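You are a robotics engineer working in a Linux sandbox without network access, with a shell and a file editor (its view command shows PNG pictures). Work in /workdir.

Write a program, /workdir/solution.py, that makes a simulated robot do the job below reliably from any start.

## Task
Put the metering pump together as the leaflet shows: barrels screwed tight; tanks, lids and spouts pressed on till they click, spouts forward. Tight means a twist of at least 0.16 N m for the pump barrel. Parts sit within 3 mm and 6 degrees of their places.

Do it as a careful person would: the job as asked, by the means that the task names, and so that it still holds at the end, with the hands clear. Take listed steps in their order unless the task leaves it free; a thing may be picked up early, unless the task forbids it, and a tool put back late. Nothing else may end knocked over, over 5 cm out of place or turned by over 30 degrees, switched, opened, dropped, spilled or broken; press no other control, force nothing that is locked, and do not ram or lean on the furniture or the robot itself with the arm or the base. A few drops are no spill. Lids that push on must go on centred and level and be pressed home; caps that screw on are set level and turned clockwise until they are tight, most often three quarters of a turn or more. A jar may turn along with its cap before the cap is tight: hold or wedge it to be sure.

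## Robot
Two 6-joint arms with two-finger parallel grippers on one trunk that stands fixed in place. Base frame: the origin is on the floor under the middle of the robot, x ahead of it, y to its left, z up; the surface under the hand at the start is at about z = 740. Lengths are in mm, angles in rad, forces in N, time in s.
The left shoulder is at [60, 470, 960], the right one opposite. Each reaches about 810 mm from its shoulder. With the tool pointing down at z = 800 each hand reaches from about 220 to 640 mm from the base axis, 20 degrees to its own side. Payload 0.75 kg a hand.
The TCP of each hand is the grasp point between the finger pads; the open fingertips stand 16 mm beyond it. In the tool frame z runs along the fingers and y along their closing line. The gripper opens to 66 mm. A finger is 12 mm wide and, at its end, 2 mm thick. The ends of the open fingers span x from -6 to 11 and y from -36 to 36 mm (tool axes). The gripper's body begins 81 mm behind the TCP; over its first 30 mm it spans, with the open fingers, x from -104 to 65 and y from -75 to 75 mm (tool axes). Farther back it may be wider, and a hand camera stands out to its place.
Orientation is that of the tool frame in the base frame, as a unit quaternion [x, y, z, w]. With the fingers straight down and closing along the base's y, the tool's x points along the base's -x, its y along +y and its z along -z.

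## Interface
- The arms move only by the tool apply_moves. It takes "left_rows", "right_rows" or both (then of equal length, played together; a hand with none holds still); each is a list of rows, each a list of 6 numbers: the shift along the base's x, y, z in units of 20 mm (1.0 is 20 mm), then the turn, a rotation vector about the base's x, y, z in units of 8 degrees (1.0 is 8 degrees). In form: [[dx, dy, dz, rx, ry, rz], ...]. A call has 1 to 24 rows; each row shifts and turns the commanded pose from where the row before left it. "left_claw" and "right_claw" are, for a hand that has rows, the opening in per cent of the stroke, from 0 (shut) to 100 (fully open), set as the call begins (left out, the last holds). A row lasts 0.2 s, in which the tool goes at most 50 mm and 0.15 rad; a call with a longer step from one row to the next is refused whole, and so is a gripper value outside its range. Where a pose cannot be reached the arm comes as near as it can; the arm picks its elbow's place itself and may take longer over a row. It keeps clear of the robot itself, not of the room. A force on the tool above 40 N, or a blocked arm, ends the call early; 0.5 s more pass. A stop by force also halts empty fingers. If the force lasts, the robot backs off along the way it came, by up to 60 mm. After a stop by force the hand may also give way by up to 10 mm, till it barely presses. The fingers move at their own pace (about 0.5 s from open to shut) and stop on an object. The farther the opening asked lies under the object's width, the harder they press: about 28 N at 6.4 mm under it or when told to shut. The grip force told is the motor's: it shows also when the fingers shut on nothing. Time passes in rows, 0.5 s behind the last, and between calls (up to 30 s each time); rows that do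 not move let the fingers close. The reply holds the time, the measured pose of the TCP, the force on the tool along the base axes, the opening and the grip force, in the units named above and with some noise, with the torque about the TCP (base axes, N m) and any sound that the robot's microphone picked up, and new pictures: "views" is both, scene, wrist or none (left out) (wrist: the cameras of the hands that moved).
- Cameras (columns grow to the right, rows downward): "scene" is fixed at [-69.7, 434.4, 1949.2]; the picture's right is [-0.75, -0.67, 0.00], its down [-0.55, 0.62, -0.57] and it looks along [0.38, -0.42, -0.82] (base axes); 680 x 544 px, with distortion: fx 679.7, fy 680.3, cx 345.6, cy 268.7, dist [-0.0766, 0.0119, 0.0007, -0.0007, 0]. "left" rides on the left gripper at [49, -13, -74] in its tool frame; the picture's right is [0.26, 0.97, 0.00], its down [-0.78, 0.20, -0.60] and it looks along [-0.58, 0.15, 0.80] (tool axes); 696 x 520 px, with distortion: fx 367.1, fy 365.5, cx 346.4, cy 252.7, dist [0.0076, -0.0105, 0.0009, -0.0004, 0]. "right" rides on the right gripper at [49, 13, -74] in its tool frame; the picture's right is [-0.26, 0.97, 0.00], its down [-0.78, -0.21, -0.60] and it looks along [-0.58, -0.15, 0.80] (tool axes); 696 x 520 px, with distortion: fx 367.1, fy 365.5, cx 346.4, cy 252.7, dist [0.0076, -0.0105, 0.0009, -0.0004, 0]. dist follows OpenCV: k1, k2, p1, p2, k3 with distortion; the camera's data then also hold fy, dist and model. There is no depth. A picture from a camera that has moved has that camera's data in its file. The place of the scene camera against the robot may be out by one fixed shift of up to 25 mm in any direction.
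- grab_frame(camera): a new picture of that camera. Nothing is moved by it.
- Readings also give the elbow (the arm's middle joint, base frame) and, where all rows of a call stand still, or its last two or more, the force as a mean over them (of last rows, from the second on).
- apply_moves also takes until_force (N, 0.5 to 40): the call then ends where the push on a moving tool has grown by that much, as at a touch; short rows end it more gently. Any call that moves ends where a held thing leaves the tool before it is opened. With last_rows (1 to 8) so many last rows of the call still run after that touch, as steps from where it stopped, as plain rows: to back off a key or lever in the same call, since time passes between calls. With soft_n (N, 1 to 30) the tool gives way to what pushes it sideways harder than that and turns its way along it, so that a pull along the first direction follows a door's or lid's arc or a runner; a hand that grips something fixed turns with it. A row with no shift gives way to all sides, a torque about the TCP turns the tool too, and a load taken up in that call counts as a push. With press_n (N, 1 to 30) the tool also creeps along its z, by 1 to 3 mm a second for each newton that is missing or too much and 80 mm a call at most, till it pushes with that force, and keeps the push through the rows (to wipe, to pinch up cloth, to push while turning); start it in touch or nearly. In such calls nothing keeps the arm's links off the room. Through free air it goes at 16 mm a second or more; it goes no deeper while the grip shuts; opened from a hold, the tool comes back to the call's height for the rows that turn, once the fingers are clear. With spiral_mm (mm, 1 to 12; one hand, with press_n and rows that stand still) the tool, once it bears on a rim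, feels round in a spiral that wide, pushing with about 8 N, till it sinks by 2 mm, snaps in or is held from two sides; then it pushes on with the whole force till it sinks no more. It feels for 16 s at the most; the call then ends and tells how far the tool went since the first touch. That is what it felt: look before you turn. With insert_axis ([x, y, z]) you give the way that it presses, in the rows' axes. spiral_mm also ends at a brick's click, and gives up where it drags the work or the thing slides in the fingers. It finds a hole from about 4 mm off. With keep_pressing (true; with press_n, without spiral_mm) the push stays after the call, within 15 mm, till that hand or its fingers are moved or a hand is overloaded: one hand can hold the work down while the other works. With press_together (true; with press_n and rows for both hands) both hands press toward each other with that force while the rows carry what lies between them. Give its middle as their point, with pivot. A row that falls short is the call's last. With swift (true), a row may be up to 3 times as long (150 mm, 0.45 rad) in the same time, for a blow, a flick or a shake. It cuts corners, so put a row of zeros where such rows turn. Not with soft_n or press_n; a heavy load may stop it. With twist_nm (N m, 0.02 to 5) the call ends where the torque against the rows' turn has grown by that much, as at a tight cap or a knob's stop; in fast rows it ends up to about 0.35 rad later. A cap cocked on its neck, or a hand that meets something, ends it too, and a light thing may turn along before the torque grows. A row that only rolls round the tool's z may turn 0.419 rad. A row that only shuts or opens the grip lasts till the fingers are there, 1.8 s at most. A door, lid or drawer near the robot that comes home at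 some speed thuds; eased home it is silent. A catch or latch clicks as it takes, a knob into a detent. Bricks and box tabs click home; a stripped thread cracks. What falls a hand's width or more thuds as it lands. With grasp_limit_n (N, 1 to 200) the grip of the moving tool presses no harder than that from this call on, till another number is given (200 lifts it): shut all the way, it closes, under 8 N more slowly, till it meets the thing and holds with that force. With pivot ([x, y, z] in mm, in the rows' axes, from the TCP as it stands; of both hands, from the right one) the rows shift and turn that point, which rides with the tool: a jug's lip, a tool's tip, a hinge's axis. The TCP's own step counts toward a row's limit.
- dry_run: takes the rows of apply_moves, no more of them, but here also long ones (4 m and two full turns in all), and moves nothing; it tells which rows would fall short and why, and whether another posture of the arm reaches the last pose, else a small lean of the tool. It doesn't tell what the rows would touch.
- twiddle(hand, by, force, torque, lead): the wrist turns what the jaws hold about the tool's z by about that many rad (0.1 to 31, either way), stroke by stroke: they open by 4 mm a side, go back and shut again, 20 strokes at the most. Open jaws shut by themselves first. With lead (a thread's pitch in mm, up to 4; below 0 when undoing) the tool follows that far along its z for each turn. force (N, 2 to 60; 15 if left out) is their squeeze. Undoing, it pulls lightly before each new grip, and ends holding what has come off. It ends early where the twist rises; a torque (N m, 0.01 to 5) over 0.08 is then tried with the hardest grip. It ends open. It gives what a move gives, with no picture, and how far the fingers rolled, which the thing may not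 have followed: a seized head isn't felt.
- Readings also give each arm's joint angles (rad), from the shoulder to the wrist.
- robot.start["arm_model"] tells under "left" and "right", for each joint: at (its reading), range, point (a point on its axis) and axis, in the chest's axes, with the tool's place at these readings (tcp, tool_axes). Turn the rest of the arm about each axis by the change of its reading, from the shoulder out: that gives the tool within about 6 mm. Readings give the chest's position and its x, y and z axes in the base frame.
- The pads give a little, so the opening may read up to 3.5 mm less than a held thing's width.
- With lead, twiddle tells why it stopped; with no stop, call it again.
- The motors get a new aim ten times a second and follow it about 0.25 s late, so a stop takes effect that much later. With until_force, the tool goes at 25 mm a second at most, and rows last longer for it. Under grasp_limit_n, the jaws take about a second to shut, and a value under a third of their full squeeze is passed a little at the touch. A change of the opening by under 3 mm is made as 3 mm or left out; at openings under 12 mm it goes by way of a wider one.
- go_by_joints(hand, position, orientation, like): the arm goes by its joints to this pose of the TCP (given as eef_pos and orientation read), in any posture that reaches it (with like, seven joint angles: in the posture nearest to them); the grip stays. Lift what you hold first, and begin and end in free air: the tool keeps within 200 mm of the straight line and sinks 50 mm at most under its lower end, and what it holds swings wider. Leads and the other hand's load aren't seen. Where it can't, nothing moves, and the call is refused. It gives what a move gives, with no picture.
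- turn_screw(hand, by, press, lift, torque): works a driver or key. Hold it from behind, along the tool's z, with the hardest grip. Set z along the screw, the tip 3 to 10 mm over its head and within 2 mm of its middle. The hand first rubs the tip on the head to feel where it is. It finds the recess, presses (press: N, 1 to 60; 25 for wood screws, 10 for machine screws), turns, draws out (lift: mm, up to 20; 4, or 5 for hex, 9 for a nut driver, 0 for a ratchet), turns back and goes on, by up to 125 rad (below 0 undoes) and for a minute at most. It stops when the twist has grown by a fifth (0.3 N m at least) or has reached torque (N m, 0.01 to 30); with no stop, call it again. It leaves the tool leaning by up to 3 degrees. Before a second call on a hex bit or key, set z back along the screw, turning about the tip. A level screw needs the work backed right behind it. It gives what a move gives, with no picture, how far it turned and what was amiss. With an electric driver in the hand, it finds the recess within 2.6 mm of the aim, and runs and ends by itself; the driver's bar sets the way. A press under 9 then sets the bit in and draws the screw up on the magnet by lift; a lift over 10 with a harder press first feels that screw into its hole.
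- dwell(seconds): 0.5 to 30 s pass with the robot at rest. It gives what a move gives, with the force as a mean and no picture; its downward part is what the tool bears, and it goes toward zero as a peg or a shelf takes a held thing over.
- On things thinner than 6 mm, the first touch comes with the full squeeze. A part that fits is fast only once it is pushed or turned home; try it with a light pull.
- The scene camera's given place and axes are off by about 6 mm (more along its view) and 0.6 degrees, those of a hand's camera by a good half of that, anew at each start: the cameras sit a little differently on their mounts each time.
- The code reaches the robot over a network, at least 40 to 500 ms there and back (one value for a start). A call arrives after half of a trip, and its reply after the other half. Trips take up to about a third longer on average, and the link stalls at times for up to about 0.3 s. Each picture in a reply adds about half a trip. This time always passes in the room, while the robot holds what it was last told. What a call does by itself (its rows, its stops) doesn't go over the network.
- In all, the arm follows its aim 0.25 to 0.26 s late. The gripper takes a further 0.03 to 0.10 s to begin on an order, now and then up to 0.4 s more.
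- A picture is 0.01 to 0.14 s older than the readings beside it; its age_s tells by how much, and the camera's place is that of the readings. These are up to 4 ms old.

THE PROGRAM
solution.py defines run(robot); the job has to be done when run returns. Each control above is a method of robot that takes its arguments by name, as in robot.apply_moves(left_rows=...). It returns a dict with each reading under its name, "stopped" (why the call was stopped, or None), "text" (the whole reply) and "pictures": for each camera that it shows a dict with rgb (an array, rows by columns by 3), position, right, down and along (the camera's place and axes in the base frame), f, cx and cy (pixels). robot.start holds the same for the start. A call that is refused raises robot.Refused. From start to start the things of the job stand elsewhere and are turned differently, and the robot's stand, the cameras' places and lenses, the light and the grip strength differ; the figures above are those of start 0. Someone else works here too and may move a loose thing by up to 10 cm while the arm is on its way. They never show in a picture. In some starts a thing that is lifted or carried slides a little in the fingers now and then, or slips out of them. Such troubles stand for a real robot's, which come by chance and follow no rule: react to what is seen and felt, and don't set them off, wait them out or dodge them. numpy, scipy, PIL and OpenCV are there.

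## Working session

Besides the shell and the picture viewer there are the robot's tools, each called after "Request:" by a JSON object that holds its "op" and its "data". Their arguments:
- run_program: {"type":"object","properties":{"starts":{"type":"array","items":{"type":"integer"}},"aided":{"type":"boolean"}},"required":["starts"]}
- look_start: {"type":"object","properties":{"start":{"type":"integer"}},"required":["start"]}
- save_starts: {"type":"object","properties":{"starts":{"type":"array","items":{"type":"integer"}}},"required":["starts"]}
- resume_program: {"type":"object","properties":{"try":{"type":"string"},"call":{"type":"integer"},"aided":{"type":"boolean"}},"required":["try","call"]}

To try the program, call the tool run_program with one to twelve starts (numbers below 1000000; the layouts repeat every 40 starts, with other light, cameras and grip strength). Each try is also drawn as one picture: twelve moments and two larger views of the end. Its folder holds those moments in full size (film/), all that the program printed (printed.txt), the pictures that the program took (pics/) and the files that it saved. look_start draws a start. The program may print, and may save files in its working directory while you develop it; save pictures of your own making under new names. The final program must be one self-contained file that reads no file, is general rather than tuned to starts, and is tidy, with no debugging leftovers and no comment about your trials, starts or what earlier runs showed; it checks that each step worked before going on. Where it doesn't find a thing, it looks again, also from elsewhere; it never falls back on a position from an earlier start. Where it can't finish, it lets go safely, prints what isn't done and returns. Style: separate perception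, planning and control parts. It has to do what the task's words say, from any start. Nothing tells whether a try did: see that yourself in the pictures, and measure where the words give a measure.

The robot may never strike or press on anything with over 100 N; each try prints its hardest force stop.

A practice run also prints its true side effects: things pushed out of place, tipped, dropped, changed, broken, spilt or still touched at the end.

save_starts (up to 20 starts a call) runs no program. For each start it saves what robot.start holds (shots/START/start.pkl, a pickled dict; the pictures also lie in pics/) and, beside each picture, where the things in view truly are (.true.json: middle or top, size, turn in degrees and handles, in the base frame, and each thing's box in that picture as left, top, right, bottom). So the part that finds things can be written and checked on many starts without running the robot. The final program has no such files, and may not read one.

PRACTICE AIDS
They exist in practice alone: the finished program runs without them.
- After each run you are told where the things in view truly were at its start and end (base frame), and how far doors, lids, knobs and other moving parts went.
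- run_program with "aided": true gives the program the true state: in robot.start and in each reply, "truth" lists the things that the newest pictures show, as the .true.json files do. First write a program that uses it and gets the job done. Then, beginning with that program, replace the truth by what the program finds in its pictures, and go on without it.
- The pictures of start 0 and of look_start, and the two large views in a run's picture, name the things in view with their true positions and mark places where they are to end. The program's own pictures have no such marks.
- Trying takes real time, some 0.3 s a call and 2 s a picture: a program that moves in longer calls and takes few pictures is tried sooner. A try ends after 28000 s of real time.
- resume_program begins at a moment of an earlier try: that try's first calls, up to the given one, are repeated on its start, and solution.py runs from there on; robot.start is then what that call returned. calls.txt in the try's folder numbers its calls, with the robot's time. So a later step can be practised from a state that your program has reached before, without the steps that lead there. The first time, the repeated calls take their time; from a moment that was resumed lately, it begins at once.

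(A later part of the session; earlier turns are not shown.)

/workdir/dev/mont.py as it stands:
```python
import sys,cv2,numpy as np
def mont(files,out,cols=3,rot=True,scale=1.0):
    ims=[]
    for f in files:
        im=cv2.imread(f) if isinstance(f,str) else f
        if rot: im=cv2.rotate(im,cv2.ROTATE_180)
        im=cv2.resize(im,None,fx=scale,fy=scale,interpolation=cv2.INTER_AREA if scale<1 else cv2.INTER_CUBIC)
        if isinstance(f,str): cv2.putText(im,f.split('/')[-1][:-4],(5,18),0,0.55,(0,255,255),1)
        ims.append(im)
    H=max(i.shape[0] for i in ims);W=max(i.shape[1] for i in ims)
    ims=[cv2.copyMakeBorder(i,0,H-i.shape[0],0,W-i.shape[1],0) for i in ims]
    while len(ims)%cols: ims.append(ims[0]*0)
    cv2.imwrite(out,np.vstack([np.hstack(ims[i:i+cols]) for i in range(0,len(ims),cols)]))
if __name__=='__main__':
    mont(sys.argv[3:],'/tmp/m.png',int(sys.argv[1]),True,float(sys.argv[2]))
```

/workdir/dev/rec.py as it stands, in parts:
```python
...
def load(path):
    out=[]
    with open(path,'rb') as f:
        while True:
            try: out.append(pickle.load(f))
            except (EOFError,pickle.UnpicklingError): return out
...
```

```bash
cd /workdir; cat src/j_fitter.py src/k_job.py
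```

```text
from i_lookout import *
# =============================================================================================
# Control: fitting parts
# =============================================================================================

SEEK = ((0, 0), (0, 0), (1, 0), (-1, 0), (0, 0.9), (0, -0.9), (2, 0), (-2, 0), (1.2, 1.5), (-1.2, -1.5))    # mm
STROKE_STEP, MOST_STROKES = math.radians(10), 50
TIGHT_TORQUE = 0.13         # N m at the wrist's last joint; a barrel that runs free takes less
SPOUT_PLAY = math.radians(4)


@dataclass
class Socket:
    where: object           # gives the part's pose when it is home, from the newest poses of the supports
    supports: list          # parts that make the socket; none if the base does
    entry: float
    catch: float


class Fitter:
    """Brings the held part home in its socket, or sets it down."""

    def __init__(self, hands, world):
        self.hands, self.world = hands, world

    @property
    def arm(self):
        return self.hands.arm

    def _height(self, goal):
        return self.hands.held_pose[2, 3] - goal[2, 3]

    def _tool_over(self, goal, shift):
        return shifted(goal, shift) @ self.hands.grasp.tool

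    def leave(self, visit):
        """Leaves the held part at a station."""
        part, side, world = self.hands.part, visit.station.side, self.world
        kind = part.kind
        if side is None:
            return self._set_down(part, visit)
        spin = pose(R=rot_z(yaw_of(visit.pose) - yaw_of(world.seat(kind, side))))
        socket = Socket(lambda: world.seat(kind, side) @ spin, world.supports(kind, side), kind.entry, kind.catch)
        self._insert(visit, socket)
        self.fasten(socket.where(), side)

    def fasten(self, goal, side):
        """Screws or presses home the held part, which stands in its socket, and checks that it has stayed there."""
        part = self.hands.part
        if not (self._screw(goal) if part.kind.family == "barrel" else self._push_home(goal)):
            raise Trouble(f"the {part.kind.name} did not go home")
        part.side = side
        if part.kind.family != "barrel":
            self._ease()
        self.hands.let_go()
        part.pose = goal
        if part.kind is SPOUT:
            self._check_spout(part)
        elif part.kind.family in RESTING:
            self._check_seated(part)

    def _set_down(self, part, visit):
        hands, arm = self.hands, self.arm
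        hands.travel(arm, arm.kinematics.solve(shifted(visit.tool, Z * 32)))
        self._watch(visit)
        arm.glide(self._tool_over(visit.pose, Z * 12))
        arm.glide(self._tool_over(visit.pose, Z * 5), step=3)
        self._lower(visit.pose, 0)
        self._ease()
        hands.let_go()
        if tilt_of(part.pose) > 0.1 or abs(part.pose[2, 3] - visit.pose[2, 3]) > 6:
            part.lose()     # it may have rolled or tipped over

    def _watch(self, visit):
        view = self.hands.watch()
        change = difference(self.hands.grasp.tool, visit.grasp.tool)
        if np.linalg.norm(change[3:]) > 0.1 or np.linalg.norm(change[:3]) > 6:
            raise Trouble(f"the {self.hands.part.kind.name} has slid in the fingers")
        return view

    def _locate(self, view, socket, doubt):
        """Sees where the socket is, as this arm has it."""
        world, held = self.world, [(self.hands.part.kind.shape, self.hands.held_pose)]
        start = world.base if doubt < 1 else pose(world.base[:3, 3] * [1, 1, 0], rot_z(yaw_of(world.base)))
        base = fit_base(view, start, world.bodies()[1:] + held, doubt)
        if base is None:
            world.base_astray = True
            raise Trouble("the pump base is no longer where it was")
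        world.move_base(base)
        for support in socket.supports:
            wobble = doubt if support.kind.family == "piston" else 0.5
            fit, _ = refit(view, support, world.bodies(support) + held, [wobble, wobble, 0.3], wobble / 1.5)
            if fit.share > 0.3:
                support.pose = fit.pose

    def _insert(self, visit, socket):
        """Looks at a socket from aside and from above, then finds it with the part's foot."""
        hands, arm, world = self.hands, self.arm, self.world
        lift = Z * visit.station.lift
        supports = [support.body for support in socket.supports] or world.bodies()[:1]
        aside = socket_viewpoint(arm.kinematics, arm.view, shifted(visit.tool, lift), arm.opening, hands.load, supports,
                                 world.bodies(), move(visit.pose, Z * socket.entry))
        trace('   aside', (aside - visit.tool)[:3, 3]) #dev
        hands.travel(arm, arm.kinematics.solve(aside))
        self._locate(self._watch(visit), socket, 1.5)
        hover = self._tool_over(socket.where(), lift)
        arm.glide(shifted(hover, Z * max(aside[2, 3] - hover[2, 3], 10)), step=15)
        arm.glide(hover)
        self._locate(self._watch(visit), socket, 0.6)
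        if lift[2] > socket.entry + 20:
            arm.settle(self._tool_over(socket.where(), lift), hands.hold[:3, 3], 1.2)
        out = unit(-arm.tool[:3, 0] * [1, 1, 0])
        for ahead, across in SEEK:
            goal, arm.heard = socket.where(), ""
            start = self._tool_over(goal, Z * (socket.entry + 2.5) + ahead * out + across * np.cross(Z, out))
            arm.glide(start, step=5)
            arm.settle(start, hands.hold[:3, 3], 0.4)
            height = self._lower(goal, socket.entry)
            if height < max((socket.entry + socket.catch) / 2 + 0.4, socket.entry - 5):
                return
            self._locate(view := self._watch(visit), socket, 0.6)
            if abs(self._height(socket.where()) - socket.entry) < 2.5:
                hands.measure_hold(view, socket.where()[2, 3] + socket.entry, 0.4)
            trace('   missed', (hands.held_pose - socket.where())[:3, 3]) #dev
            arm.glide(shifted(arm.tool, Z * 5), step=5)
        raise Trouble(f"the {hands.part.kind.name} did not go in")

    def _lower(self, goal, entry):
        """Lowers the held part till something bears it; gives its height over the goal."""
        arm, wanted = self.arm, self._height(goal)
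        while wanted > -10:
            step = 5 if 9 < wanted < entry - 6 else 2
            arm.advance(-Z * step)
            wanted -= step
            lag = self._height(goal) - wanted
            trace(f'    lower {wanted:.1f}', (self.hands.held_pose - goal)[:3, 3], arm.force, arm.heard) #dev
            if lag > 6.5 or (lag > 2.5 and arm.force[2] > 6):
                break
        self.hands.check_grip()
        return self._height(goal)

    def _press(self, goal, limit, done):
        """Presses down harder and harder, up to a force, till something is done."""
        arm = self.arm
        tool = arm.kinematics.tool(arm.wanted)
        for force in range(4, 48, 4):
            if done() or arm.force[2] > limit or self._height(goal) < -5:
                break
            arm.press(tool, -Z * force)
            trace(f'    press {force}', (self.hands.held_pose - goal)[:3, 3], arm.force, arm.heard) #dev
        else:
            force = 44
        for way in (X, Y, -X, -Y, 0 * Z):
            if done():
                break
            arm.press(shifted(tool, 2 * way), -Z * max(force - 8, 0))
            trace(f'    wiggle', (self.hands.held_pose - goal)[:3, 3], arm.force, arm.heard) #dev

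    def _ease(self):
        self.arm.press(self.arm.tool, -Z * 2)

    def _push_home(self, goal):
        """Gives whether the held part has clicked or, if it has no catch, has sunk to its place."""
        rests = self.hands.part.kind.family in RESTING

        def home():
            return self._height(goal) < 2 if rests else "snap" in self.arm.heard

        with contextlib.suppress(Trouble):
            self._press(goal, 18 if rests else 29, home)
        return home()

    def _swing(self, goal, grasp):
        """The least and the greatest turn of the hand about the barrel at which it can hold it."""
        kinematics, space, ends = self.arm.kinematics, Space(self.world.bodies()), []
        for way in (-1, 1):
            turn, last = 0.0, kinematics.solve(goal @ grasp.tool)
            while abs(turn) < 2.0:
                tool = goal @ pose(R=rot_z(turn + way * STROKE_STEP / 2)) @ grasp.tool
                q = kinematics.solve(np.array([tool, shifted(tool, 6 * Z)]))
                planned = way < 0 and -turn < LEAST_SWING
                if not (in_range(q, RESERVE / 2).all() and np.abs(q - last).max() < 0.4
                        and (planned or straightness(q).max() < 0.35)
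                        and np.isfinite(crowding_cost(kinematics, space, [(tool, grasp.opening)]))):
                    break
                turn, last = turn + way * STROKE_STEP / 2, q[0]
            ends.append(turn)
        return ends

    def _turning(self, goal, height, end):
        """Postures for the hand to turn about a barrel that stands at a height, from where it is."""
        now = self.arm.kinematics.tool(self.arm.wanted) @ self.hands.hold
        start = wrap(yaw_of(now) - yaw_of(goal))
        turns = np.linspace(start, end, int(abs(end - start) / STROKE_STEP + 1.5) + 1)[1:]
        poses = shifted(goal, Z * max(height, 0)) @ np.array([pose(R=rot_z(turn)) for turn in turns])
        return self.arm.kinematics.solve(poses @ self.hands.grasp.tool)

    def _stroke(self, goal, height, start, end):
        """Turns the held barrel clockwise. Gives its new height by the thread, and whether it would not turn on."""
        arm = self.arm
        while start > end + 0.01:
            turn = min(start - end, (3 if height > 0.3 else 2) * STROKE_STEP)
            start, height = start - turn, height - THREAD_PITCH * turn / (2 * math.pi)
            try:
                arm.follow(self._turning(goal, height, start), push=-Z * 3 * (height > 4), touching=True, rest=0)
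            except Trouble:
                trace('    stroke stopped', arm.force) #dev
                break
            torque = -arm.tool[:3, 2] @ arm.kinematics.shoulder[:3, :3] @ arm.torque
            trace(f'    turn {(4.7 - height) * 240:.0f} torque {torque:.2f}', (self.hands.held_pose - goal)[:3, 3], arm.force, arm.opening, arm.heard) #dev
            if torque > TIGHT_TORQUE and height < 1.5:
                return height, True
        return height, False

    def _grip_anew(self, goal, height, turn):
        """Takes the open hand round a barrel and shuts it; gives whether it holds the barrel again."""
        arm, grasp = self.arm, self.hands.grasp
        try:
            way = self._turning(goal, height, turn)
            arm.follow(way)
            tool = arm.kinematics.tool(way[-1])
            if np.linalg.norm((tool - arm.tool)[:3, 3]) > 2.2:
                arm.settle(tool, grasp.pads, 1.5)
            trace('    regrip', difference(arm.tool, tool) * [1, 1, 1, 57, 57, 57]) #dev
            arm.set_opening(0)
        except Trouble:
            trace('    regrip stopped', arm.force) #dev
            return False
        return abs(arm.opening - grasp.width) < 4

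    def _screw(self, goal):
        """Turns a barrel clockwise, stroke by stroke; gives whether it twice did not turn on and stands on the plate."""
        hands, arm, kind = self.hands, self.arm, self.hands.part.kind
        height, turn, stalls, holding = min(self._height(goal) + 1.5, kind.catch), 0.0, 0, True
        low, high = self._swing(goal, hands.grasp)
        for _ in range(MOST_STROKES):
            if holding:
                height, stalled = self._stroke(goal, height, turn, low)
                stalls += stalled
            arm.set_opening(hands.grasp.opening)
            if stalls > 1 or height < -1.2 or not holding:
                seen = Part(kind, shifted(goal, Z * max(height, 0)))
                fit, merit = refit(arm.look(), seen, self.world.bodies(), [1, 1, 3], 0.7)
                if merit is not None and merit < 0.15 and not holding:
                    return False
                height, stalls = fit.pose[2, 3] - goal[2, 3], 0
                if holding and height < 1.6:
                    return True
            if hands.grasp is not hands.planned:
                hands.grasp = hands.planned
                low, high = self._swing(goal, hands.grasp)
            high = high if holding else max(high - STROKE_STEP, 0)
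            turn = min(high, low + 1.0) if stalls else high
            holding = self._grip_anew(goal, height, turn)
        return False

    def _check_seated(self, part):
        fit, merit = refit(self.arm.look(), part, self.world.bodies(part), 2, 2)
        if (merit is None or merit < 0.25) and (view := self.hands.look_at(self.arm, part.centre, 220, 0, 25)):
            fit, merit = refit(view, part, self.world.bodies(part), 2, 2)
        if merit is not None and (merit < 0.12 or merit > 0.3 and np.linalg.norm((fit.pose - part.pose)[:3, 3]) > 3.5):
            part.lose()
            raise Trouble(f"the {part.kind.name} did not stay in its place")

    def _check_spout(self, part):
        views = [self.arm.look()] + [view for turn, pitch in ((0, -25), (-40, 0), (40, 0))
                                     if (view := self.hands.look_at(self.arm, part.centre, 230, turn, pitch))]
        fit = fit_turn(views, part, self.world.bodies(part))
        turn = difference(fit.pose, part.pose)[5]
        trace('   spout turn', round(math.degrees(turn), 1), round(fit.share, 2), round(fit.found), len(views)) #dev
        if fit.share > 0.35 and abs(turn) > SPOUT_PLAY:
            part.pose, part.side = part.pose @ pose(R=rot_z(turn)), None
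            raise Trouble("the spout does not point forward")
from j_fitter import *
# =============================================================================================
# The job
# =============================================================================================

MOST_LEGS, MOST_SETBACKS, TRIES_WITH_ONE_GRASP = 120, 25, 4


class Job:
    def __init__(self, robot):
        self.world = World()
        self.hands = Hands(robot, self.world)
        self.lookout = Lookout(robot, self.hands, self.world)
        self.fitter = Fitter(self.hands, self.world)
        self.goal, self.tries, self.visit = None, 0, None

    def assemble(self):
        """Works through the leaflet, one leg of one part's way at a time."""
        self.lookout.survey()
        setbacks, troubled = 0, False
        for _ in range(MOST_LEGS):
            trace('leg') #dev
            try:
                if troubled:
                    troubled = False
                    self.hands.get_clear()
                self._take_stock()
                if not self.world.open_steps():
                    return self.lookout.check_pump()
                if self.hands.part:
                    self._put_down()
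                else:
                    self._pick_up()
            except Trouble as trouble:
                print(f"Setback: {trouble}.")
                trace('TROUBLE', trouble) #dev
                setbacks, troubled = setbacks + 1, True
                if self.visit:
                    self.visit.arm.failed.append(self.visit.tool)
                if setbacks > MOST_SETBACKS:
                    raise

    def _take_stock(self):
        self.visit = None
        if self.world.base_astray:
            self.lookout.find_base_again()
        for arm in self.hands.arms:
            while arm.pops:
                self.world.loosen(arm.pops.pop()[:3, 3])

    def _choose(self):
        """The part to move next and its way. The seat that is harder to reach is filled first."""
        world, arms = self.world, self.hands.arms
        tasks = world.open_steps()[0]
        self.lookout.find_missing([part for part in world.parts if part.last is not None
                                   or any(part.kind is kind for kind, _ in tasks)])
        middle = np.mean([arm.kinematics.shoulder[1, 3] for arm in arms]) - world.base[1, 3]
        first = -1 if tasks[0][0] is SPOUT or middle < 0 else 1
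        kind, side = min(tasks, key=lambda task: -first * task[1])
        parts = [part for part in world.loose_parts() if part.kind is kind]
        if not parts:
            raise Trouble(f"the {kind.name} was not found")
        parts = [part for part in parts if np.linalg.norm((part.pose - world.seat(kind, side))[:3, 3]) < 15] or parts
        seat = seat_station(world, parts[0], side)
        options = [(part, way) for part in parts if (way := plan_way(arms, world, part, seat))]
        options = options or [option for part in parts if (option := plan_room(arms, world, part, seat))]
        if not options:
            for part in parts:
                part.lose()
            raise Trouble(f"the {kind.name} cannot be brought to its place")
        return min(options, key=lambda option: option[1].cost)

    def _pick_up(self):
        part, way = self._choose()
        trace('=====', part.kind.name, way.visits[-1].station.side, round(way.cost, 1), [(v.arm.hand, round(math.degrees(math.atan2(-v.grasp.tool[2, 0], -v.grasp.tool[2, 2]))), v.grasp.width, v.pose[:3, 3].astype(int).tolist()) for v in way.visits]) #dev
        self.goal, self.tries = way.visits[-1].station, 0
        self.visit = way.visits[0]
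        self.lookout.inspect(part, self.visit)
        if not self.world.in_thread(part.kind, part.pose):
            return self.hands.take(part, self.visit)
        seat = way.visits[-1]
        self.hands.grip(part, replace(seat, pose=pose(part.pose[:3, 3], seat.pose[:3, :3])))
        self.fitter.fasten(seat.pose, seat.station.side)

    def _put_down(self):
        """Leaves the held part at its goal or on the way there; at any rest if that has failed too often."""
        hands, world, way = self.hands, self.world, None
        held = hands.arm, hands.grasp
        self.tries += 1
        if self.goal and self.tries <= TRIES_WITH_ONE_GRASP:
            goal = self.goal if self.goal.side is None else seat_station(world, hands.part, self.goal.side)
            way = plan_way(hands.arms, world, hands.part, goal, held)
        way = way or plan_rest(hands.arms, world, hands.part, hands.held_pose[:3, 3], held)
        if not way:
            raise Trouble(f"there is no place within reach for the {hands.part.kind.name}")
        trace('  --> ', way.visits[1].station.side, way.visits[1].pose[:3, 3], round(way.cost, 1)) #dev
        self.visit = way.visits[1]
        self.fitter.leave(self.visit)

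    def finish(self):
        """Sets down what is still held, takes the hands away and tells what is not done."""
        self.goal = None
        for _ in range(4):
            try:
                self.hands.get_clear()
                if self.hands.part:
                    self._put_down()
                self.hands.park()
                break
            except Trouble as trouble:
                print(f"Setback: {trouble}.")
        missing = [kind.name for step in self.world.open_steps() for kind, _ in step]
        print(f"Not mounted: {', '.join(missing)}." if missing else "The metering pump is assembled.")


def run(robot):
    job = Job(robot)
    trace('job', job) #dev
    try:
        job.assemble()
    except Trouble as trouble:
        print(f"Giving up: {trouble}.")
    finally:
        job.finish()
```

```bash
cd /workdir; cat src/e_kinematics.py; cat dev/harness.py; cat dev/build.py; cat dev/st.py
```

```text
from d2_tracking import *
# =============================================================================================
# Kinematics and its calibration
# =============================================================================================

UPPER_ARM, FOREARM, HAND, ELBOW_KINK = 305.8, 300.0, 199.7, 0.196
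LOWEST = np.array([-2.98, -1.71, 0.42, -2.98, 0.18, -2.98])      # joint ranges, clear of singular postures
HIGHEST = np.array([2.98, 1.23, 2.85, 2.98, 2.13, 2.98])
RESERVE = np.array([0.08, 0.015, 0.1, 0.08, 0.08, 0.08])         # what plans leave of them for corrections
JOINT_SIGNS = {"left": np.array([-1, 1, 1, -1, 1, -1]), "right": np.ones(6)}


def arm_chain(q):
    """The joints' points and axes and the tool's pose, from the shoulder."""
    R = rot_z(q[0])
    axes = [Z, R[:, 1], R[:, 1]]
    elbow = R @ rot_y(q[1] + ELBOW_KINK)[:, 2] * UPPER_ARM
    R = R @ rot_y(q[1] + q[2])
    wrist = elbow + R[:, 2] * FOREARM
    R = R @ rot_z(q[3])
    axes += [R[:, 2], R[:, 1]]
    R = R @ rot_y(q[4]) @ rot_z(q[5])
    return np.array([0 * Z, 0 * Z, elbow, wrist, wrist, wrist]), np.array([*axes, R[:, 2]]), \
        pose(wrist + R[:, 2] * HAND, R)


def jacobian(q):
    points, axes, tool = arm_chain(q)
    return np.vstack([np.cross(axes, tool[:3, 3] - points).T, axes.T])


def weight_torques(q):
    """What the arm's own weight puts on each joint (N mm)."""
    points, axes, tool = arm_chain(q)
    torques = np.zeros(6)
    for joints, weight, centre in ((2, 7.85, points[2] * 2 / 3), (3, 7.36, 0.4 * points[2] + 0.6 * points[3]),
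                                   (6, 7.36, move(tool, [-5, 0, -120]))):
        torques[:joints] -= weight * np.cross(axes, centre - points)[:joints, 2]
    return torques


def arm_joints(tools):
    """Joint angles for one or many tool poses from the shoulder; nan where out of reach."""
    wrist = tools[..., :3, 3] - tools[..., :3, 2] * HAND
    azimuth, radius = np.arctan2(wrist[..., 1], wrist[..., 0]), np.hypot(wrist[..., 0], wrist[..., 1])
    cosine = ((wrist ** 2).sum(-1) - UPPER_ARM ** 2 - FOREARM ** 2) / (2 * UPPER_ARM * FOREARM)
    bend = np.arccos(np.where(cosine < 1, cosine, np.nan))
    lean = np.arctan2(radius, wrist[..., 2]) - np.arctan2(FOREARM * np.sin(bend), UPPER_ARM + FOREARM * cosine)
    ca, sa, cs, ss = np.cos(azimuth), np.sin(azimuth), np.cos(lean + bend), np.sin(lean + bend)
    forearm = np.stack([np.stack(axis, -1) for axis in
                        ((ca * cs, sa * cs, -ss), (-sa, ca, 0 * ca), (ca * ss, sa * ss, cs))], -2)
    M = forearm @ tools[..., :3, :3]
    return np.stack([azimuth, lean - ELBOW_KINK, bend + ELBOW_KINK, np.arctan2(M[..., 1, 2], M[..., 0, 2]),
                     np.arccos(np.clip(M[..., 2, 2], -1, 1)), np.arctan2(M[..., 2, 1], -M[..., 2, 0])], -1)


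def in_range(q, reserve=RESERVE):
    return ((q > LOWEST + reserve) & (q < HIGHEST - reserve)).all(-1)


class Kinematics:
    """Where an arm's tool and camera truly are for its joint readings, learnt from views of the base.

    The world is the pump base's frame, with its origin on the board under the base's middle.
    """

    DOUBT = np.r_[0.01, 0.01, 0.01, 0.05, 0.05, 0.05,      # joint offsets
                  40, 40, 10, 0.01, 0.01, 0.1,             # the shoulder's pose
                  0.7, 0.4, 0.7, 0.006, 0.006, 0.004]      # the camera's mount

    def __init__(self, shoulder, mount):
        self.given, self.errors, self.sightings = (shoulder, mount), np.zeros(18), []
        self.offsets, self.shoulder, self.mount = self._model(self.errors)

    def _model(self, errors):
        return errors[:6], displaced(self.given[0], errors[6:12]), displaced(pose(), errors[12:]) @ self.given[1]

    def tool(self, q):
        return self.shoulder @ arm_chain(q + self.offsets)[2]

    def camera(self, q):
        return self.tool(q) @ self.mount

    def links(self, q):
        """The places of the shoulder, the elbow and the wrist."""
        return move(self.shoulder, arm_chain(q + self.offsets)[0][1:4])

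    def solve(self, tools):
        return arm_joints(inverse(self.shoulder) @ tools) - self.offsets

    def learn(self, q, base_from_camera, information):
        noise = 4 * np.linalg.inv(information) + np.linalg.inv(spread(0.2, 0.05))
        self.sightings.append((q, base_from_camera, np.linalg.cholesky(np.linalg.inv(noise)).T))
        self.errors = self.DOUBT * least_squares(self._misfit, self.errors / self.DOUBT, loss="soft_l1",
                                                 f_scale=2.5, max_nfev=8).x
        self.offsets, self.shoulder, self.mount = self._model(self.errors)

    def _misfit(self, scaled):
        offsets, shoulder, mount = self._model(scaled * self.DOUBT)
        return np.concatenate([scaled] + [
            weight @ difference(shoulder @ arm_chain(q + offsets)[2] @ mount @ base, pose())
            for q, base, weight in self.sightings])
# ---------------- dev harness: records calls, logs traces and changes of the truth
import resource,sys,time,traceback,pickle,glob,os,gzip; sys.path.insert(0,'/workdir/dev')
from rec import Recorder
_run=run
def _shared(robot):
    d={k:v for k,v in globals().items() if isinstance(v,(Kind,Shape)) or isinstance(v,type) and v.__module__==Job.__module__}
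    for kind in [k for s in LEAFLET_STEPS for k in s]+[RACK,PEG]: d['k:'+kind.name]=kind; d['s:'+kind.name]=kind.shape
    d['robot']=robot; return d
def _save(job,robot,path):
    ids={id(v):k for k,v in _shared(robot).items()}
    class P(pickle.Pickler):
        def persistent_id(s,o): return ids.get(id(o))
    with gzip.open(path,'wb',1) as f: P(f).dump(job)
def _load(robot,path):
    d=_shared(robot)
    class U(pickle.Unpickler):
        def persistent_load(s,k): return d[k]
    return U(gzip.open(path,'rb')).load()
def run(robot):
    robot=Recorder(robot); log=open('log.txt','w'); t0=time.time()
    def out(*a):
        if a[0]=='job': robot.job=a[1]; return
        if a[0]=='leg': _save(robot.job,robot,f'state_{robot.n-1}.pkl'); return
        print(f'[{robot.n-1}]',*a,file=log,flush=True)
        if a[0] in('=====','TROUBLE'): print(f'      t={robot.t:.0f} real={time.time()-t0:.0f} cpu={time.process_time():.0f}',file=log,flush=True)
    TRACE.append(lambda *a: a[0] in('     try','   ranked') or out(*a)); robot.log=out
    try:
        if robot.start['t']>1:
            path=open('/workdir/dev/resume.txt').read().strip(); job=robot.job=_load(robot,path); robot.n=int(path.split('_')[-1][:-4])+1
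            robot.B=np.array(pickle.load(open(os.path.dirname(path)+'/B.pkl','rb'))); pickle.dump(robot.B,open('B.pkl','wb'))
            Lookout.survey=lambda s: None
            if os.path.exists('/workdir/dev/exp.py'): exec(open('/workdir/dev/exp.py').read(),{**globals(),'job':job,'robot':robot,'out':out}); return
            try: job.assemble()
            except Trouble as trouble: print('Giving up',trouble)
            job.finish()
        else: _run(robot)
    except Exception: out(traceback.format_exc()); print('EXCEPTION')
    out(f'END t={robot.t:.0f} real={time.time()-t0:.0f} cpu={time.process_time():.0f} rss={resource.getrusage(resource.RUSAGE_SELF).ru_maxrss//1024}')
if os.path.exists('/workdir/dev/sabotage.txt'):
    _travel,_dropped,_P=Hands.travel,set(),eval(open('/workdir/dev/sabotage.txt').read())
    def _sab(self,arm,posture,opening=None):
        global _rng
        if '_rng' not in globals(): _rng=np.random.default_rng(int(abs(arm.robot.start['left_eef_pos'][0]*1000))+_P.get('seed',0))
        p=self.part
        if p and p not in _dropped and tilt_of(self.held_pose)<0.2:
            _dropped.add(p)
            if _rng.random()<_P.get(p.kind.family,0):
                way=route(arm.kinematics,Space(self.world.bodies()),arm.q,posture,arm.opening,self.load)
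                if way:
                    arm.follow(sweep(arm.q,way[0])); trace('TEST DROP',p.kind.name,self.held_pose[:3,3]); o=arm.opening
                    arm.set_opening(min(o+9,66)); arm.set_opening(0); arm._send([[0.0]*6]*10)
        return _travel(self,arm,posture,opening)
    Hands.travel=_sab
"build.py [dev] -> /workdir/solution.py"
import sys,re,glob
order='a_geometry b_shapes b2_kit c_vision c2_world d_finding d2_tracking e_kinematics f_space f2_plan g_control h_hands i_lookout j_fitter k_job'.split()
dev='dev' in sys.argv; out=[]
for n in order:
    L=open(f'/workdir/src/{n}.py').read().split('\n')
    L=[l for l in L if not re.match(r'from \w+ import \*',l) and (dev or not l.rstrip().endswith('#dev'))]
    out.append('\n'.join(L).strip('\n'))
s=out[0]
for part in out[1:]: s+=('\n\n\n' if part.startswith(('#','def','class','@')) or True else '\n\n')+part
if dev: s+='\n\n'+open('/workdir/dev/harness.py').read()
open(sys.argv[-1] if sys.argv[-1].endswith('.py') and len(sys.argv)>1 else '/workdir/solution.py','w').write(s+'\n')
"load a saved job state with a dev build"
import sys,os,types,pickle,gzip
sys.path.insert(0,'/workdir/dev')
from rec import *
def build(path='/workdir/solution.py'):
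    m=types.ModuleType('sol'); g=m.__dict__; sys.modules['sol']=m
    exec(compile(open(path).read(),path,'exec'),g); return g
def state(g,run,call,robot=None):
    return g['_load'](robot,f'/workdir/runs/{run}/state_{call}.pkl')
def views_of(g,job,run,ns,off=0):
    C=load(f'/workdir/runs/{run}/calls.pkl'); out=[]
    for n in ns:
        d=C[n-off][2]
        for h,p in decode(d)['pictures'].items():
            if h=='scene': continue
            arm=job.hands.arms[h=='right']; arm._read(d); v=g['View'](p,arm.kinematics.camera(arm.q),arm.lighting); v.hide_fingers(arm.tool,arm.opening); v.truth=d.get('truth'); out.append(v)
    return out
```

```bash
cd /workdir; for s in 14 24 18 5; do echo "== $s"; grep -nE "TROUBLE|TEST DROP|spout turn" runs/029_start$s/log.txt | cut -c1-130 | head -45; done
```

```text
== 14
174:[307] TROUBLE the right arm was stopped (stopped in row 8 (right hand): the held thing left the tool; the commanded pose is no
176:[307] TROUBLE the red barrel slipped out of the fingers
274:[437] TEST DROP strainer [ -45.44 -347.41  134.04]
275:[443] TROUBLE the strainer slipped out of the fingers
320:[528] TROUBLE the strainer cannot be brought to its place
327:[622] TROUBLE the strainer was not found
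333:[708] TROUBLE the strainer was not found
339:[794] TROUBLE the strainer was not found
353:[860] TROUBLE the strainer is no longer where it was
359:[947] TROUBLE the strainer was not found
365:[1033] TROUBLE the strainer was not found
371:[1093] TROUBLE the strainer cannot be brought to its place
377:[1179] TROUBLE the strainer was not found
382:[1231] TROUBLE the strainer cannot be brought to its place
386:[1248] TROUBLE the strainer cannot be brought to its place
391:[1300] TROUBLE the strainer cannot be brought to its place
397:[1386] TROUBLE the strainer was not found
401:[1403] TROUBLE the strainer cannot be brought to its place
406:[1455] TROUBLE the strainer cannot be brought to its place
412:[1541] TROUBLE the strainer was not found
416:[1558] TROUBLE the strainer cannot be brought to its place
420:[1574] TROUBLE the strainer cannot be brought to its place
426:[1660] TROUBLE the strainer was not found
433:[1754] TROUBLE the strainer was not found
446:[1812] TROUBLE the strainer is no longer where it was
450:[1857] TROUBLE the strainer cannot be brought to its place
454:[1874] TROUBLE the strainer cannot be brought to its place
== 24
259:[390] TEST DROP strainer [  22.79 -357.67  146.3 ]
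260:[395] TROUBLE the strainer slipped out of the fingers
366:[529] TROUBLE the resin tank is no longer where it was
382:[551] TEST DROP resin tank [-79.68 245.64 141.43]
383:[555] TROUBLE the resin tank slipped out of the fingers
441:[659] TEST DROP red lid [  82.93 -373.7   143.52]
442:[664] TROUBLE the red lid slipped out of the fingers
528:[765] TEST DROP red piston [ -82.87 -225.15  136.81]
529:[769] TROUBLE the red piston slipped out of the fingers
747:[1015]    spout turn -3.7 0.67 261 4
805:[1079]    spout turn 0.1 0.65 235 4
== 18
290:[411] TEST DROP strainer [  -5.83 -239.61  146.05]
291:[415] TROUBLE the strainer slipped out of the fingers
504:[698] TEST DROP red lid [  70.54 -218.48  144.21]
505:[702] TROUBLE the red lid slipped out of the fingers
607:[815] TEST DROP red piston [ -63.03 -259.62  144.45]
608:[819] TROUBLE the red piston slipped out of the fingers
723:[981] TROUBLE the yoke did not go home
854:[1127] TROUBLE the spout has slid in the fingers
897:[1163] TROUBLE the spout has slid in the fingers
935:[1204]    spout turn 6.4 0.72 282 4
936:[1204] TROUBLE the spout does not point forward
999:[1275]    spout turn 0.0 0.68 288 4
1123:[1410]    spout turn 4.4 0.72 279 4
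1124:[1410] TROUBLE the spout does not point forward
1167:[1463]    spout turn -0.4 0.66 265 4
== 5
244:[383] TEST DROP strainer [  72.   -384.19  145.14]
245:[388] TROUBLE the strainer slipped out of the fingers
386:[632] TROUBLE the red lid is no longer where it was
400:[655] TEST DROP red lid [ 174.7  -277.19  143.86]
401:[659] TROUBLE the red lid slipped out of the fingers
481:[756] TEST DROP red piston [ -86.85 -225.73  138.87]
482:[760] TROUBLE the red piston slipped out of the fingers
491:[789] TROUBLE the left arm was stopped (out of reach)
499:[801] TROUBLE the right arm was stopped (out of reach)
501:[801] TROUBLE the red piston cannot be brought to its place
510:[828] TROUBLE something is in the way to the red piston
519:[874] TROUBLE the left arm was stopped (out of reach)
521:[874] TROUBLE the red piston cannot be brought to its place
529:[912] TROUBLE the right arm was stopped (out of reach)
531:[912] TROUBLE the red piston cannot be brought to its place
680:[1147] TEST DROP yoke [ 64.96 299.79 141.01]
681:[1151] TROUBLE the yoke slipped out of the fingers
761:[1279]    spout turn -0.3 0.62 246 4
803:[1331]    spout turn -0.2 0.64 232 4
```

```bash
cd /workdir; sed -n 478,545p runs/029_start5/log.txt | cut -c1-220
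```

```text
[755]    held 0.7 126 [-0.08  0.22  0.07  0.13  0.04  0.  ] | moved 0.7 126 [-0.1   0.24  0.13  0.1   0.01  0.  ]
[755]   -->  -1 [-18.05 -44.84  40.35] 0.4
[755]    aside [ 0.   0.  72.4]
[756] TEST DROP red piston [ -86.85 -225.73  138.87]
[760] TROUBLE the red piston slipped out of the fingers
      t=1598 real=1789 cpu=117
[763]       TRUTH piston [-166, -228, -3] foot -25.0 tilt 107 yaw 100
[770]   found red piston 0.39
[782]   found red piston 0.32
[782] ===== red piston -1 14.2 [('left', 100, 12, [-124, -226, 9]), ('left', 100, 12, [30, 152, 6]), ('left', 50, 12, [30, 152, 6]), ('left', 50, 12, [-18, -44, 40])]
      t=1656 real=1852 cpu=131
[787]    refit blue piston 0.0 0.0 0 False [0. 0. 0. 0. 0. 0.]
[787]    refit red piston 0.52 0.55 99 True [ 2.29 -1.77 -0.16  0.07 -0.32 -3.33]
[789] TROUBLE the left arm was stopped (out of reach)
      t=1686 real=1871 cpu=131
[789] ===== red piston -1 14.7 [('right', 110, 12, [-124, -226, 9]), ('right', 110, 12, [92, -354, 6]), ('right', 50, 12, [92, -354, 6]), ('right', 50, 12, [-18, -44, 40])]
      t=1686 real=1876 cpu=136
[794]    refit blue piston 0.0 0.0 0 False [0. 0. 0. 0. 0. 0.]
[794]    refit red piston 0.51 0.53 101 True [ 0.16 -0.81 -0.16  0.07 -0.22 -2.93]
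[797]    refit red piston 0.77 0.79 93 True [ 0.25 -0.38 -0.04  0.88 -5.26 -3.24]
[800]    reached [ 0.42 -1.17  2.49 -0.38  0.13  0.08]
[801] TROUBLE the right arm was stopped (out of reach)
      t=1720 real=1902 cpu=137
[801] TROUBLE the red piston cannot be brought to its place
      t=1720 real=1908 cpu=142
[811]   found red piston 0.35
[819]   found red piston 0.4
[819] ===== red piston -1 15.1 [('right', 110, 12, [-124, -226, 9]), ('right', 110, 12, [117, -275, 6]), ('right', 50, 12, [117, -275, 6]), ('right', 50, 12, [-18, -44, 40])]
      t=1774 real=1966 cpu=153
[821]    refit blue piston 0.66 0.75 34 False [-0.3   0.55 -0.07  0.37 -0.03 -0.01]
[824]    refit red piston 0.76 0.78 92 True [ 0.23 -0.19 -0.04  0.6  -2.89 -2.18]
[827]    reached [ 0.6  -0.25 12.48 -0.01 -0.09  0.13]
[828] TROUBLE something is in the way to the red piston
      t=1797 real=1983 cpu=153
[840]   found blue piston 0.54
[848]   found blue piston 0.56
[856]   found red piston 0.3
[864]   found red piston 0.4
[864] ===== red piston -1 15.4 [('left', 100, 12, [-124, -226, 9]), ('left', 100, 12, [30, 152, 6]), ('left', 50, 12, [30, 152, 6]), ('left', 50, 12, [-18, -44, 40])]
      t=1902 real=2089 cpu=171
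[873]    refit red piston 0.74 0.77 40 True [ 2.05 -1.96 -0.08  0.65 -4.77 -2.2 ]
[874] TROUBLE the left arm was stopped (out of reach)
      t=1934 real=2112 cpu=171
[874] TROUBLE the red piston cannot be brought to its place
      t=1934 real=2118 cpu=177
[885]   found red piston 0.38
[895]   found red piston 0.34
[905]   found red piston 0.38
[905] ===== red piston -1 15.4 [('right', -100, 12, [-124, -226, 9]), ('right', -100, 12, [140, -269, 6]), ('right', 45, 12, [140, -269, 6]), ('right', 45, 12, [-18, -44, 40])]
      t=2036 real=2223 cpu=196
[910]    refit red piston 0.28 0.44 134 True [ 0.68 -0.61  0.06  0.69 -3.45 -2.55]
[912] TROUBLE the right arm was stopped (out of reach)
      t=2058 real=2241 cpu=196
[912] TROUBLE the red piston cannot be brought to its place
      t=2058 real=2248 cpu=203
[921]   found red piston 0.27
[957]   found red piston 0.39
[968]   found red piston 0.4
[968] ===== red piston -1 15.4 [('left', 120, 12, [-124, -226, 9]), ('left', 120, 12, [117, 135, 6]), ('left', 50, 12, [117, 135, 6]), ('left', 50, 12, [-18, -44, 40])]
      t=2207 real=2392 cpu=219
[976]    refit red piston 0.79 0.82 88 True [ 1.46 -2.01 -0.16  0.7  -4.71 -2.45]
[979]    reached [-0.46 -0.76  0.06 -0.19  0.18 -0.22]
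[981]    shut 10.5 12 32.9 [-1.26 -0.07 -1.29 -0.02  0.34 -0.23]
[982]    standing 0.82 77 [-0.37  0.18  0.17 -0.08 -0.03  0.24]
[984]       TRUTH piston [-166, -229, 24] foot 2.0 tilt 108 yaw 100
[984]    held 0.8 77 [ 0.05 -0.02  0.37  0.01 -0.19 -0.05] | moved 0.8 77 [ 0.07 -0.01  0.43  0.01 -0.22 -0.04]
[984]   -->  None [ -37.41 -153.17   30.27] 5.6
[987]       TRUTH piston [-1, -173, 46] foot 24.0 tilt 108 yaw -110
```

```bash
cd /workdir; sed -n 168,182p runs/029_start14/log.txt | cut -c1-250; echo ...; sed -n 272,360p runs/029_start14/log.txt | cut -c1-200
```

```text
[303]    shut 27.7 28.5 29.7 [-0.18  0.26 -1.12  0.02  0.12  0.29]
[304]    standing 0.75 89 [-0.07 -0.02 -0.39 -0.18  0.19 -0.  ]
[306]       TRUTH pump barrel [203, -325, 51] foot 22.0 tilt 0 yaw 38
[306]    held 0.81 112 [ 0.38  0.05 -0.11  0.04 -0.22 -0.  ] | moved 0.82 112 [ 0.4   0.05 -0.14  0.02 -0.15  0.02]
[306]   -->  -1 [-18.43 -44.77  29.53] 0.2
[306]    aside [-39.11  22.26  34.5 ]
[307] TROUBLE the right arm was stopped (stopped in row 8 (right hand): the held thing left the tool; the commanded pose is now the measured one)
      t=697 real=845 cpu=63
[307] TROUBLE the red barrel slipped out of the fingers
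      t=697 real=845 cpu=63
[310]       TRUTH pump barrel [172, -321, 29] foot 0.0 tilt 0 yaw 43
[316]   found red barrel 0.85
[316] ===== red barrel -1 0.4 [('right', 20, 28.5, [172, -321, 0]), ('right', 20, 28.5, [-18, -44, 29])]
      t=719 real=868 cpu=65
[318]    refit red barrel 0.88 0.91 83 True [-0.11  0.12 -0.    0.15 -0.3   0.  ]
...
[436]   -->  1 [51.9  45.3  30.36] 2.5
[436]    aside [-35.67  37.11  35.7 ]
[437] TEST DROP strainer [ -45.44 -347.41  134.04]
[443] TROUBLE the strainer slipped out of the fingers
      t=985 real=1170 cpu=71
[448]       TRUTH strainer [-51, -326, 18] foot 11.0 tilt 90 yaw -165
[454]   found strainer 0.0
[488]   found strainer 0.56
[488] ===== strainer 1 2.8 [('right', 30, 12, [17, -229, 0]), ('right', 30, 12, [51, 45, 30])]
      t=1092 real=1274 cpu=76
[490]    refit strainer 0.0 0.0 0 False [0. 0. 0. 0. 0. 0.]
[490]    refit strainer 0.33 0.48 48 True [ 0.2   0.25 -0.08  0.16  0.14  0.01]
[490]    refit hardener tank 0.83 0.95 171 True [-0.3   0.43 -0.26  0.46  0.12  0.01]
[490]    refit red lid 0.0 0.0 0 False [0. 0. 0. 0. 0. 0.]
[490]    refit blue piston 0.46 0.62 15 False [ 1.15 -2.27 -0.1   0.05  0.02  0.  ]
[490]    refit red piston 0.51 0.54 104 True [ 1.9  -1.56  0.25 -0.86 -1.16  0.  ]
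[493]    refit strainer 0.47 0.71 88 True [0.16 0.25 0.02 0.42 0.18 0.05]
[496]    reached [ 0.06 -0.2   0.79  0.07 -0.    0.2 ]
[498]    shut 10.4 12 30.1 [ 0.09  0.12  0.23  0.38  0.01 -0.38]
[499]    standing 0.6 37 [-0.2   0.27 -0.01  0.3   0.22  0.  ]
[501]       TRUTH strainer [19, -228, 42] foot 25.0 tilt 0 yaw 106
[501]    held 0.71 44 [ 0.01  0.1  -0.05  0.25  0.09  0.  ] | moved 0.75 47 [ 0.03 -0.01  0.15  0.85  0.23 -0.  ]
[501]   -->  1 [51.9  45.3  30.36] 2.1
[501]    aside [ 0.   0.  35.7]
[504]       TRUTH strainer [51, 46, 83] foot 65.0 tilt 1 yaw 16
[504]    held 0.84 52 [ 0.05 -0.04 -0.23  0.08 -0.36  0.  ] | moved 0.81 55 [-0.22 -0.03  0.24  0.47 -1.44 -0.02]
[504]    base 0.88 230 [ 0.5  -0.4  -0.12  0.   -0.09 -0.03]
[507]       TRUTH strainer [54, 46, 64] foot 47.0 tilt 1 yaw 17
[507]    held 0.84 42 [ 0.31 -0.03 -0.19  0.26 -1.    0.01] | moved 0.85 43 [ 0.16 -0.03 -0.02  0.34 -1.25  0.03]
[507]    base 0.87 202 [-0.03 -0.32  0.08 -0.02 -0.02  0.06]
[509]     settle [ 0.5  -0.03 -0.99] [-0.07 -0.02  0.11]
[510]     settle [-0.1  -1.01 -2.22] [-0.26  0.16  0.03]
[511]     settle [-0.68 -0.27 -2.08] [-0.45  0.16  0.03]
[512]     settle [0.71 0.89 1.76] [ 0.03 -0.05  0.12]
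[513]     settle [-0.39 -0.53  0.9 ] [-0.22 -0.16  0.09]
[514]     settle [0.44 0.07 0.99] [-0.   -0.13  0.11]
[515]     settle [ 1.01 -0.43  0.03] [-0.18  0.04 -0.09]
[516]     settle [ 0.18 -0.31 -0.29] [-0.22  0.07  0.05]
[517]     lower 10.9 [-0.22 -0.37 10.24] [5.3 6.3 2.6] 
[518]     lower 8.9 [-0.34 -0.31  9.42] [-0.9  0.   2.6] 
[519]     lower 6.9 [-0.18 -0.26  6.58] [-4.5 -3.3  3. ] 
[520]     lower 4.9 [0.33 0.03 6.53] [2.3 2.8 4.1] 
[521]     lower 2.9 [0.26 0.1  4.88] [3.3 4.  3.2] 
[522]     lower 0.9 [ 0.12 -0.11  2.62] [3.4 4.  3.3] 
[523]     lower -1.1 [ 0.31 -0.12  1.03] [2.5 6.  6.8] 
[524]     lower -3.1 [0.48 0.04 0.96] [1.3 3.1 9.3] 
[528]       TRUTH strainer [52, 46, 47] foot 30.0 tilt 0 yaw 17
[528]    refit strainer 0.78 0.87 64 True [-0.46  0.19  0.97  0.24 -0.61  0.  ]
[528] TROUBLE the strainer cannot be brought to its place
      t=1166 real=1357 cpu=82
[537]   found strainer 0.41
[545]   found strainer 0.27
[579]   found strainer 0.42
[588]   found strainer 0.2
[622]   found strainer 0.11
[622] TROUBLE the strainer was not found
      t=1402 real=1577 cpu=91
[630]   found strainer 0.12
[665]   found strainer 0.48
[674]   found strainer 0.11
[708]   found strainer 0.25
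[708] TROUBLE the strainer was not found
      t=1610 real=1772 cpu=98
[716]   found strainer 0.25
[751]   found strainer 0.55
[760]   found strainer 0.11
[794]   found strainer 0.28
[794] TROUBLE the strainer was not found
      t=1823 real=1957 cpu=104
[803]   found strainer 0.41
[811]   found strainer 0.1
[845]   found strainer 0.44
[854]   found strainer 0.34
[854] ===== strainer -1 18.2 [('right', -110, 12, [-50, -342, 28]), ('right', -110, 12, [78, -300, 5]), ('right', 55, 12, [78, -300, 5]), ('right', 55, 12, [-117, 32, 0]), ('right', 10, 12, [-117, 32,
      t=1978 real=2100 cpu=115
[857]    refit strainer 0.18 0.22 42 True [ 1.18 -0.02 -0.01  0.    0.02  0.18]
[857]    refit hardener tank 0.0 0.0 0 False [0. 0. 0. 0. 0. 0.]
[857]    refit red lid 0.99 1.0 58 True [-0.81  0.3   0.33  0.22 -0.08  0.01]
[857]    refit blue piston 0.0 0.0 0 False [0. 0. 0. 0. 0. 0.]
[857]    refit red piston 0.58 0.59 93 True [-1.4  -0.08 -0.07  0.14  0.9  -0.01]
[860]    refit strainer 0.08 0.18 53 True [-4.05 -0.62  0.01 -0.18  0.6   0.6 ]
[860] TROUBLE the strainer is no longer where it was
      t=1999 real=2116 cpu=116
[869]   found strainer 0.12
[904]   found strainer 0.48
[913]   found strainer 0.2
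[947]   found strainer 0.23
[947] TROUBLE the strainer was not found
      t=2210 real=2313 cpu=122
```

```bash
cd /workdir/dev; cat pic.py; cat rec.py | head -60; python - <<'E'
import sys; sys.path.insert(0,'.')
from rec import *
C=load('/workdir/runs/029_start5/calls.pkl')
for n in (789,801,874,912):
    c=C[n]; print(n,c[0],{k:(v if 'rows' not in k else len(v)) for k,v in c[1].items()}); print(c[2]['text'][:900]); print()
E
```

```text
"pic.py run n n n ... : montage of the pictures of calls"
from rec import *
from mont import mont
C=load(f'/workdir/runs/{sys.argv[1]}/calls.pkl'); ims=[]
for n in map(int,sys.argv[2:]):
    while not C[n][2]['pictures']: n-=1
    for c,p in decode(C[n][2])['pictures'].items():
        im=np.ascontiguousarray((255*(p['rgb'][:,:,::-1]/255)**0.8).astype(np.uint8)); im=cv2.rotate(im,cv2.ROTATE_180) if c!='scene' else im; cv2.putText(im,str(n),(5,25),0,0.9,(0,255,255),2); ims.append(im)
mont(ims,'/tmp/m.png',min(len(ims),2 if len(ims)<5 else 3),False,1.0 if len(ims)<5 else 0.75)
"dev only: records calls and views"
import sys,pickle,time,cv2,numpy as np
sys.path.insert(0,'/workdir/src')
np.set_printoptions(precision=2,suppress=True,linewidth=200)
class Recorder:
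    def __init__(s,robot): s.robot=robot; s.Refused=robot.Refused; s.truth=robot.start.get('truth'); s.start=robot.start; s.f=open('calls.pkl','wb'); s.n=0; s.t=0; s.seen={}; s.log=None; s.B=None; s.dump('start',{},robot.start)
    def dump(s,name,kw,r):
        d=dict(r); d['pictures']={c:{**p,'rgb':cv2.imencode('.png',np.ascontiguousarray(p['rgb']))[1]} for c,p in r.get('pictures',{}).items()}
        pickle.dump((name,kw,d),s.f); s.f.flush(); s.n+=1
        s.t=r.get('t',s.t)
        if r.get('truth') and d['pictures']:
            s.truth=r['truth']
            for t in s.truth:
                if t['name']=='pump base' and s.B is None: s.B=np.r_[t['centre'][:2],750]; pickle.dump(s.B,open('B.pkl','wb'))
            new=[]
            for t in s.truth:
                if not all(k in t for k in ('size','tilt','foot_top_z','yaw')): continue
                key=(t['name'],t['size'][0]); c=np.array(t['centre'],float); old=s.seen.setdefault(key,[])
                if not any(np.abs(c-o).max()<1.5 and abs(t['tilt']-tl)<2 for o,tl in old[-6:]):
                    old.append((c,t['tilt']))
                    if s.B is not None and s.n>40: new.append(f"{t['name']} {(c-s.B).astype(int).tolist()} foot {t['foot_top_z'][0]-750} tilt {t['tilt']} yaw {t['yaw']:.0f}")
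            if new and s.log: s.log('      TRUTH','; '.join(new))
    def __getattr__(s,name):
        def call(**kw):
            r=getattr(s.robot,name)(**kw); s.dump(name,kw,r); return r
        return call
def load(path):
    out=[]
    with open(path,'rb') as f:
        while True:
            try: out.append(pickle.load(f))
            except (EOFError,pickle.UnpicklingError): return out
def decode(d):
    return {**d,'pictures':{c:{**p,'rgb':cv2.imdecode(p['rgb'],1)} for c,p in d['pictures'].items()}}
class Replay:
    class Refused(Exception): pass
    class End(BaseException): pass
    def __init__(s,run): s.calls=load(f'/workdir/runs/{run}/calls.pkl'); s.start=decode(s.calls[0][2]); s.n=1; s.truth=s.start.get('truth')
    def __getattr__(s,name):
        def call(**kw):
            if s.n>=len(s.calls): raise s.End()
            n,k,d=s.calls[s.n]; s.n+=1
            if n!=name or set(k)!=set(kw): print('DIVERGED at',s.n-1,n,list(k),name,list(kw)); raise s.End()
            if d.get('truth'): s.truth=d['truth']
            return decode(d)
        return call
789 apply_moves {'left_rows': 11}
t: 1685.9
left_eef_pos: [190.6, -82.7, 820.2]
left_orientation: [1.0, 0.014, 0.004, 0.009]
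left_wrist_force: [1.9, -4.5, 3.4]
left_wrist_torque: [0.17, 0.13, -0.03]
left_gripper_width: 25.8
left_finger_force: 0.0
left_joint angles: [1.34, 0.915, 0.0, 0.913, -0.005, 1.297, -1.773]
left_elbow: [123.1, 202.8, 1096.0]
left hand out of reach, approached as far as the arm can: row 10 (row 10: the arm would meet the robot's body; short by 30.0 mm and 0.0 rad)
right_eef_pos: [375.7, -568.3, 1093.3]
right_orientation: [0.149, 0.989, -0.001, 0.004]
right_wrist_force: [2.8, -1.3, -0.7]
right_wrist_torque: [-0.1, -0.04, 0.02]
right_gripper_width: 66.0
right_finger_force: 0.1
right_joint angles: [-0.3, -0.096, 0.0, 1.571, -0.002, 1.66, -0.002]
right_elbow: [89.1, -478.9, 1263.9]
left joints allow a turn about the tool's z of: [0.0, 0.0]
chest position: [0.0, 0.1, 960.1]
chest axes: [[1.0, 0.0, 0.0], 

801 apply_moves {'right_rows': 6}
t: 1719.9
left_eef_pos: [371.0, 571.3, 1075.6]
left_orientation: [-0.151, 0.988, -0.017, 0.0]
left_wrist_force: [4.2, 1.3, -0.2]
left_wrist_torque: [0.05, 0.02, -0.04]
left_gripper_width: 25.8
left_finger_force: 0.0
left_joint angles: [-0.335, -0.103, 0.0, 1.637, 0.033, 1.613, -0.031]
left_elbow: [87.1, 479.1, 1264.8]
right_eef_pos: [202.6, -86.0, 760.1]
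right_orientation: [0.999, -0.02, -0.042, 0.02]
right_wrist_force: [-0.9, -4.4, 3.5]
right_wrist_torque: [0.02, -0.03, 0.03]
right_gripper_width: 25.8
right_finger_force: 0.1
right_joint angles: [1.183, 0.59, 0.0, 1.791, 0.086, 0.831, -1.979]
right_elbow: [141.9, -270.0, 1176.1]
right hand out of reach, approached as far as the arm can: row 1 (row 1: the arm would meet the robot's body; short by 16.0 mm and 0.035 rad)
right joints allow a turn about the tool's z of: [0.0, 0.0]
chest position: [0.0, 0.1, 960.1]
chest axes: [[1.0, 0.0, 0.0

874 apply_moves {'left_rows': 6}
t: 1933.8
left_eef_pos: [191.0, -80.4, 819.0]
left_orientation: [1.0, 0.007, 0.016, 0.005]
left_wrist_force: [1.6, -4.3, 2.2]
left_wrist_torque: [0.16, 0.12, 0.01]
left_gripper_width: 25.8
left_finger_force: 0.0
left_joint angles: [1.347, 0.906, 0.0, 0.934, -0.03, 1.285, -1.773]
left_elbow: [119.9, 204.0, 1097.9]
left hand out of reach, approached as far as the arm can: row 1 (row 1: the arm would meet the robot's body; short by 9.0 mm and 0.017 rad)
right_eef_pos: [375.0, -567.3, 1094.6]
right_orientation: [0.151, 0.988, -0.003, 0.006]
right_wrist_force: [1.9, -0.6, -0.2]
right_wrist_torque: [0.01, -0.11, 0.06]
right_gripper_width: 66.0
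right_finger_force: 0.0
right_joint angles: [-0.298, -0.101, 0.0, 1.573, -0.003, 1.66, 0.003]
right_elbow: [88.1, -477.9, 1264.0]
left joints allow a turn about the tool's z of: [0.0, 0.0]
chest position: [0.0, 0.1, 960.1]
chest axes: [[1.0, 0.0, 0.0], [

912 apply_moves {'right_rows': 4}
t: 2058.3
left_eef_pos: [372.9, 566.4, 1091.4]
left_orientation: [-0.15, 0.989, 0.003, 0.001]
left_wrist_force: [1.4, 0.7, 0.2]
left_wrist_torque: [0.0, 0.01, 0.04]
left_gripper_width: 66.0
left_finger_force: 0.1
left_joint angles: [-0.297, -0.103, 0.0, 1.585, -0.005, 1.66, 0.002]
left_elbow: [87.1, 478.0, 1265.1]
right_eef_pos: [207.3, -89.6, 793.0]
right_orientation: [0.0, 1.0, -0.023, 0.013]
right_wrist_force: [2.5, 0.6, 6.0]
right_wrist_torque: [-0.01, 0.28, -0.05]
right_gripper_width: 25.8
right_finger_force: 0.0
right_joint angles: [1.22, 0.494, 0.0, 1.824, -0.052, 0.859, 1.257]
right_elbow: [127.0, -287.0, 1196.0]
right hand out of reach, approached as far as the arm can: row 1 (row 1: the arm would meet the robot's body; short by 10.0 mm and 0.0 rad)
right joints allow a turn about the tool's z of: [0.0, 0.0]
chest position: [0.0, 0.1, 960.1]
chest axes: [[1.0, 0.0, 0.0], [0.0, 1
```

```bash
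cd /workdir/dev; python pic.py 029_start14 448 450 452 454 && echo ok
```

```text
ok
```

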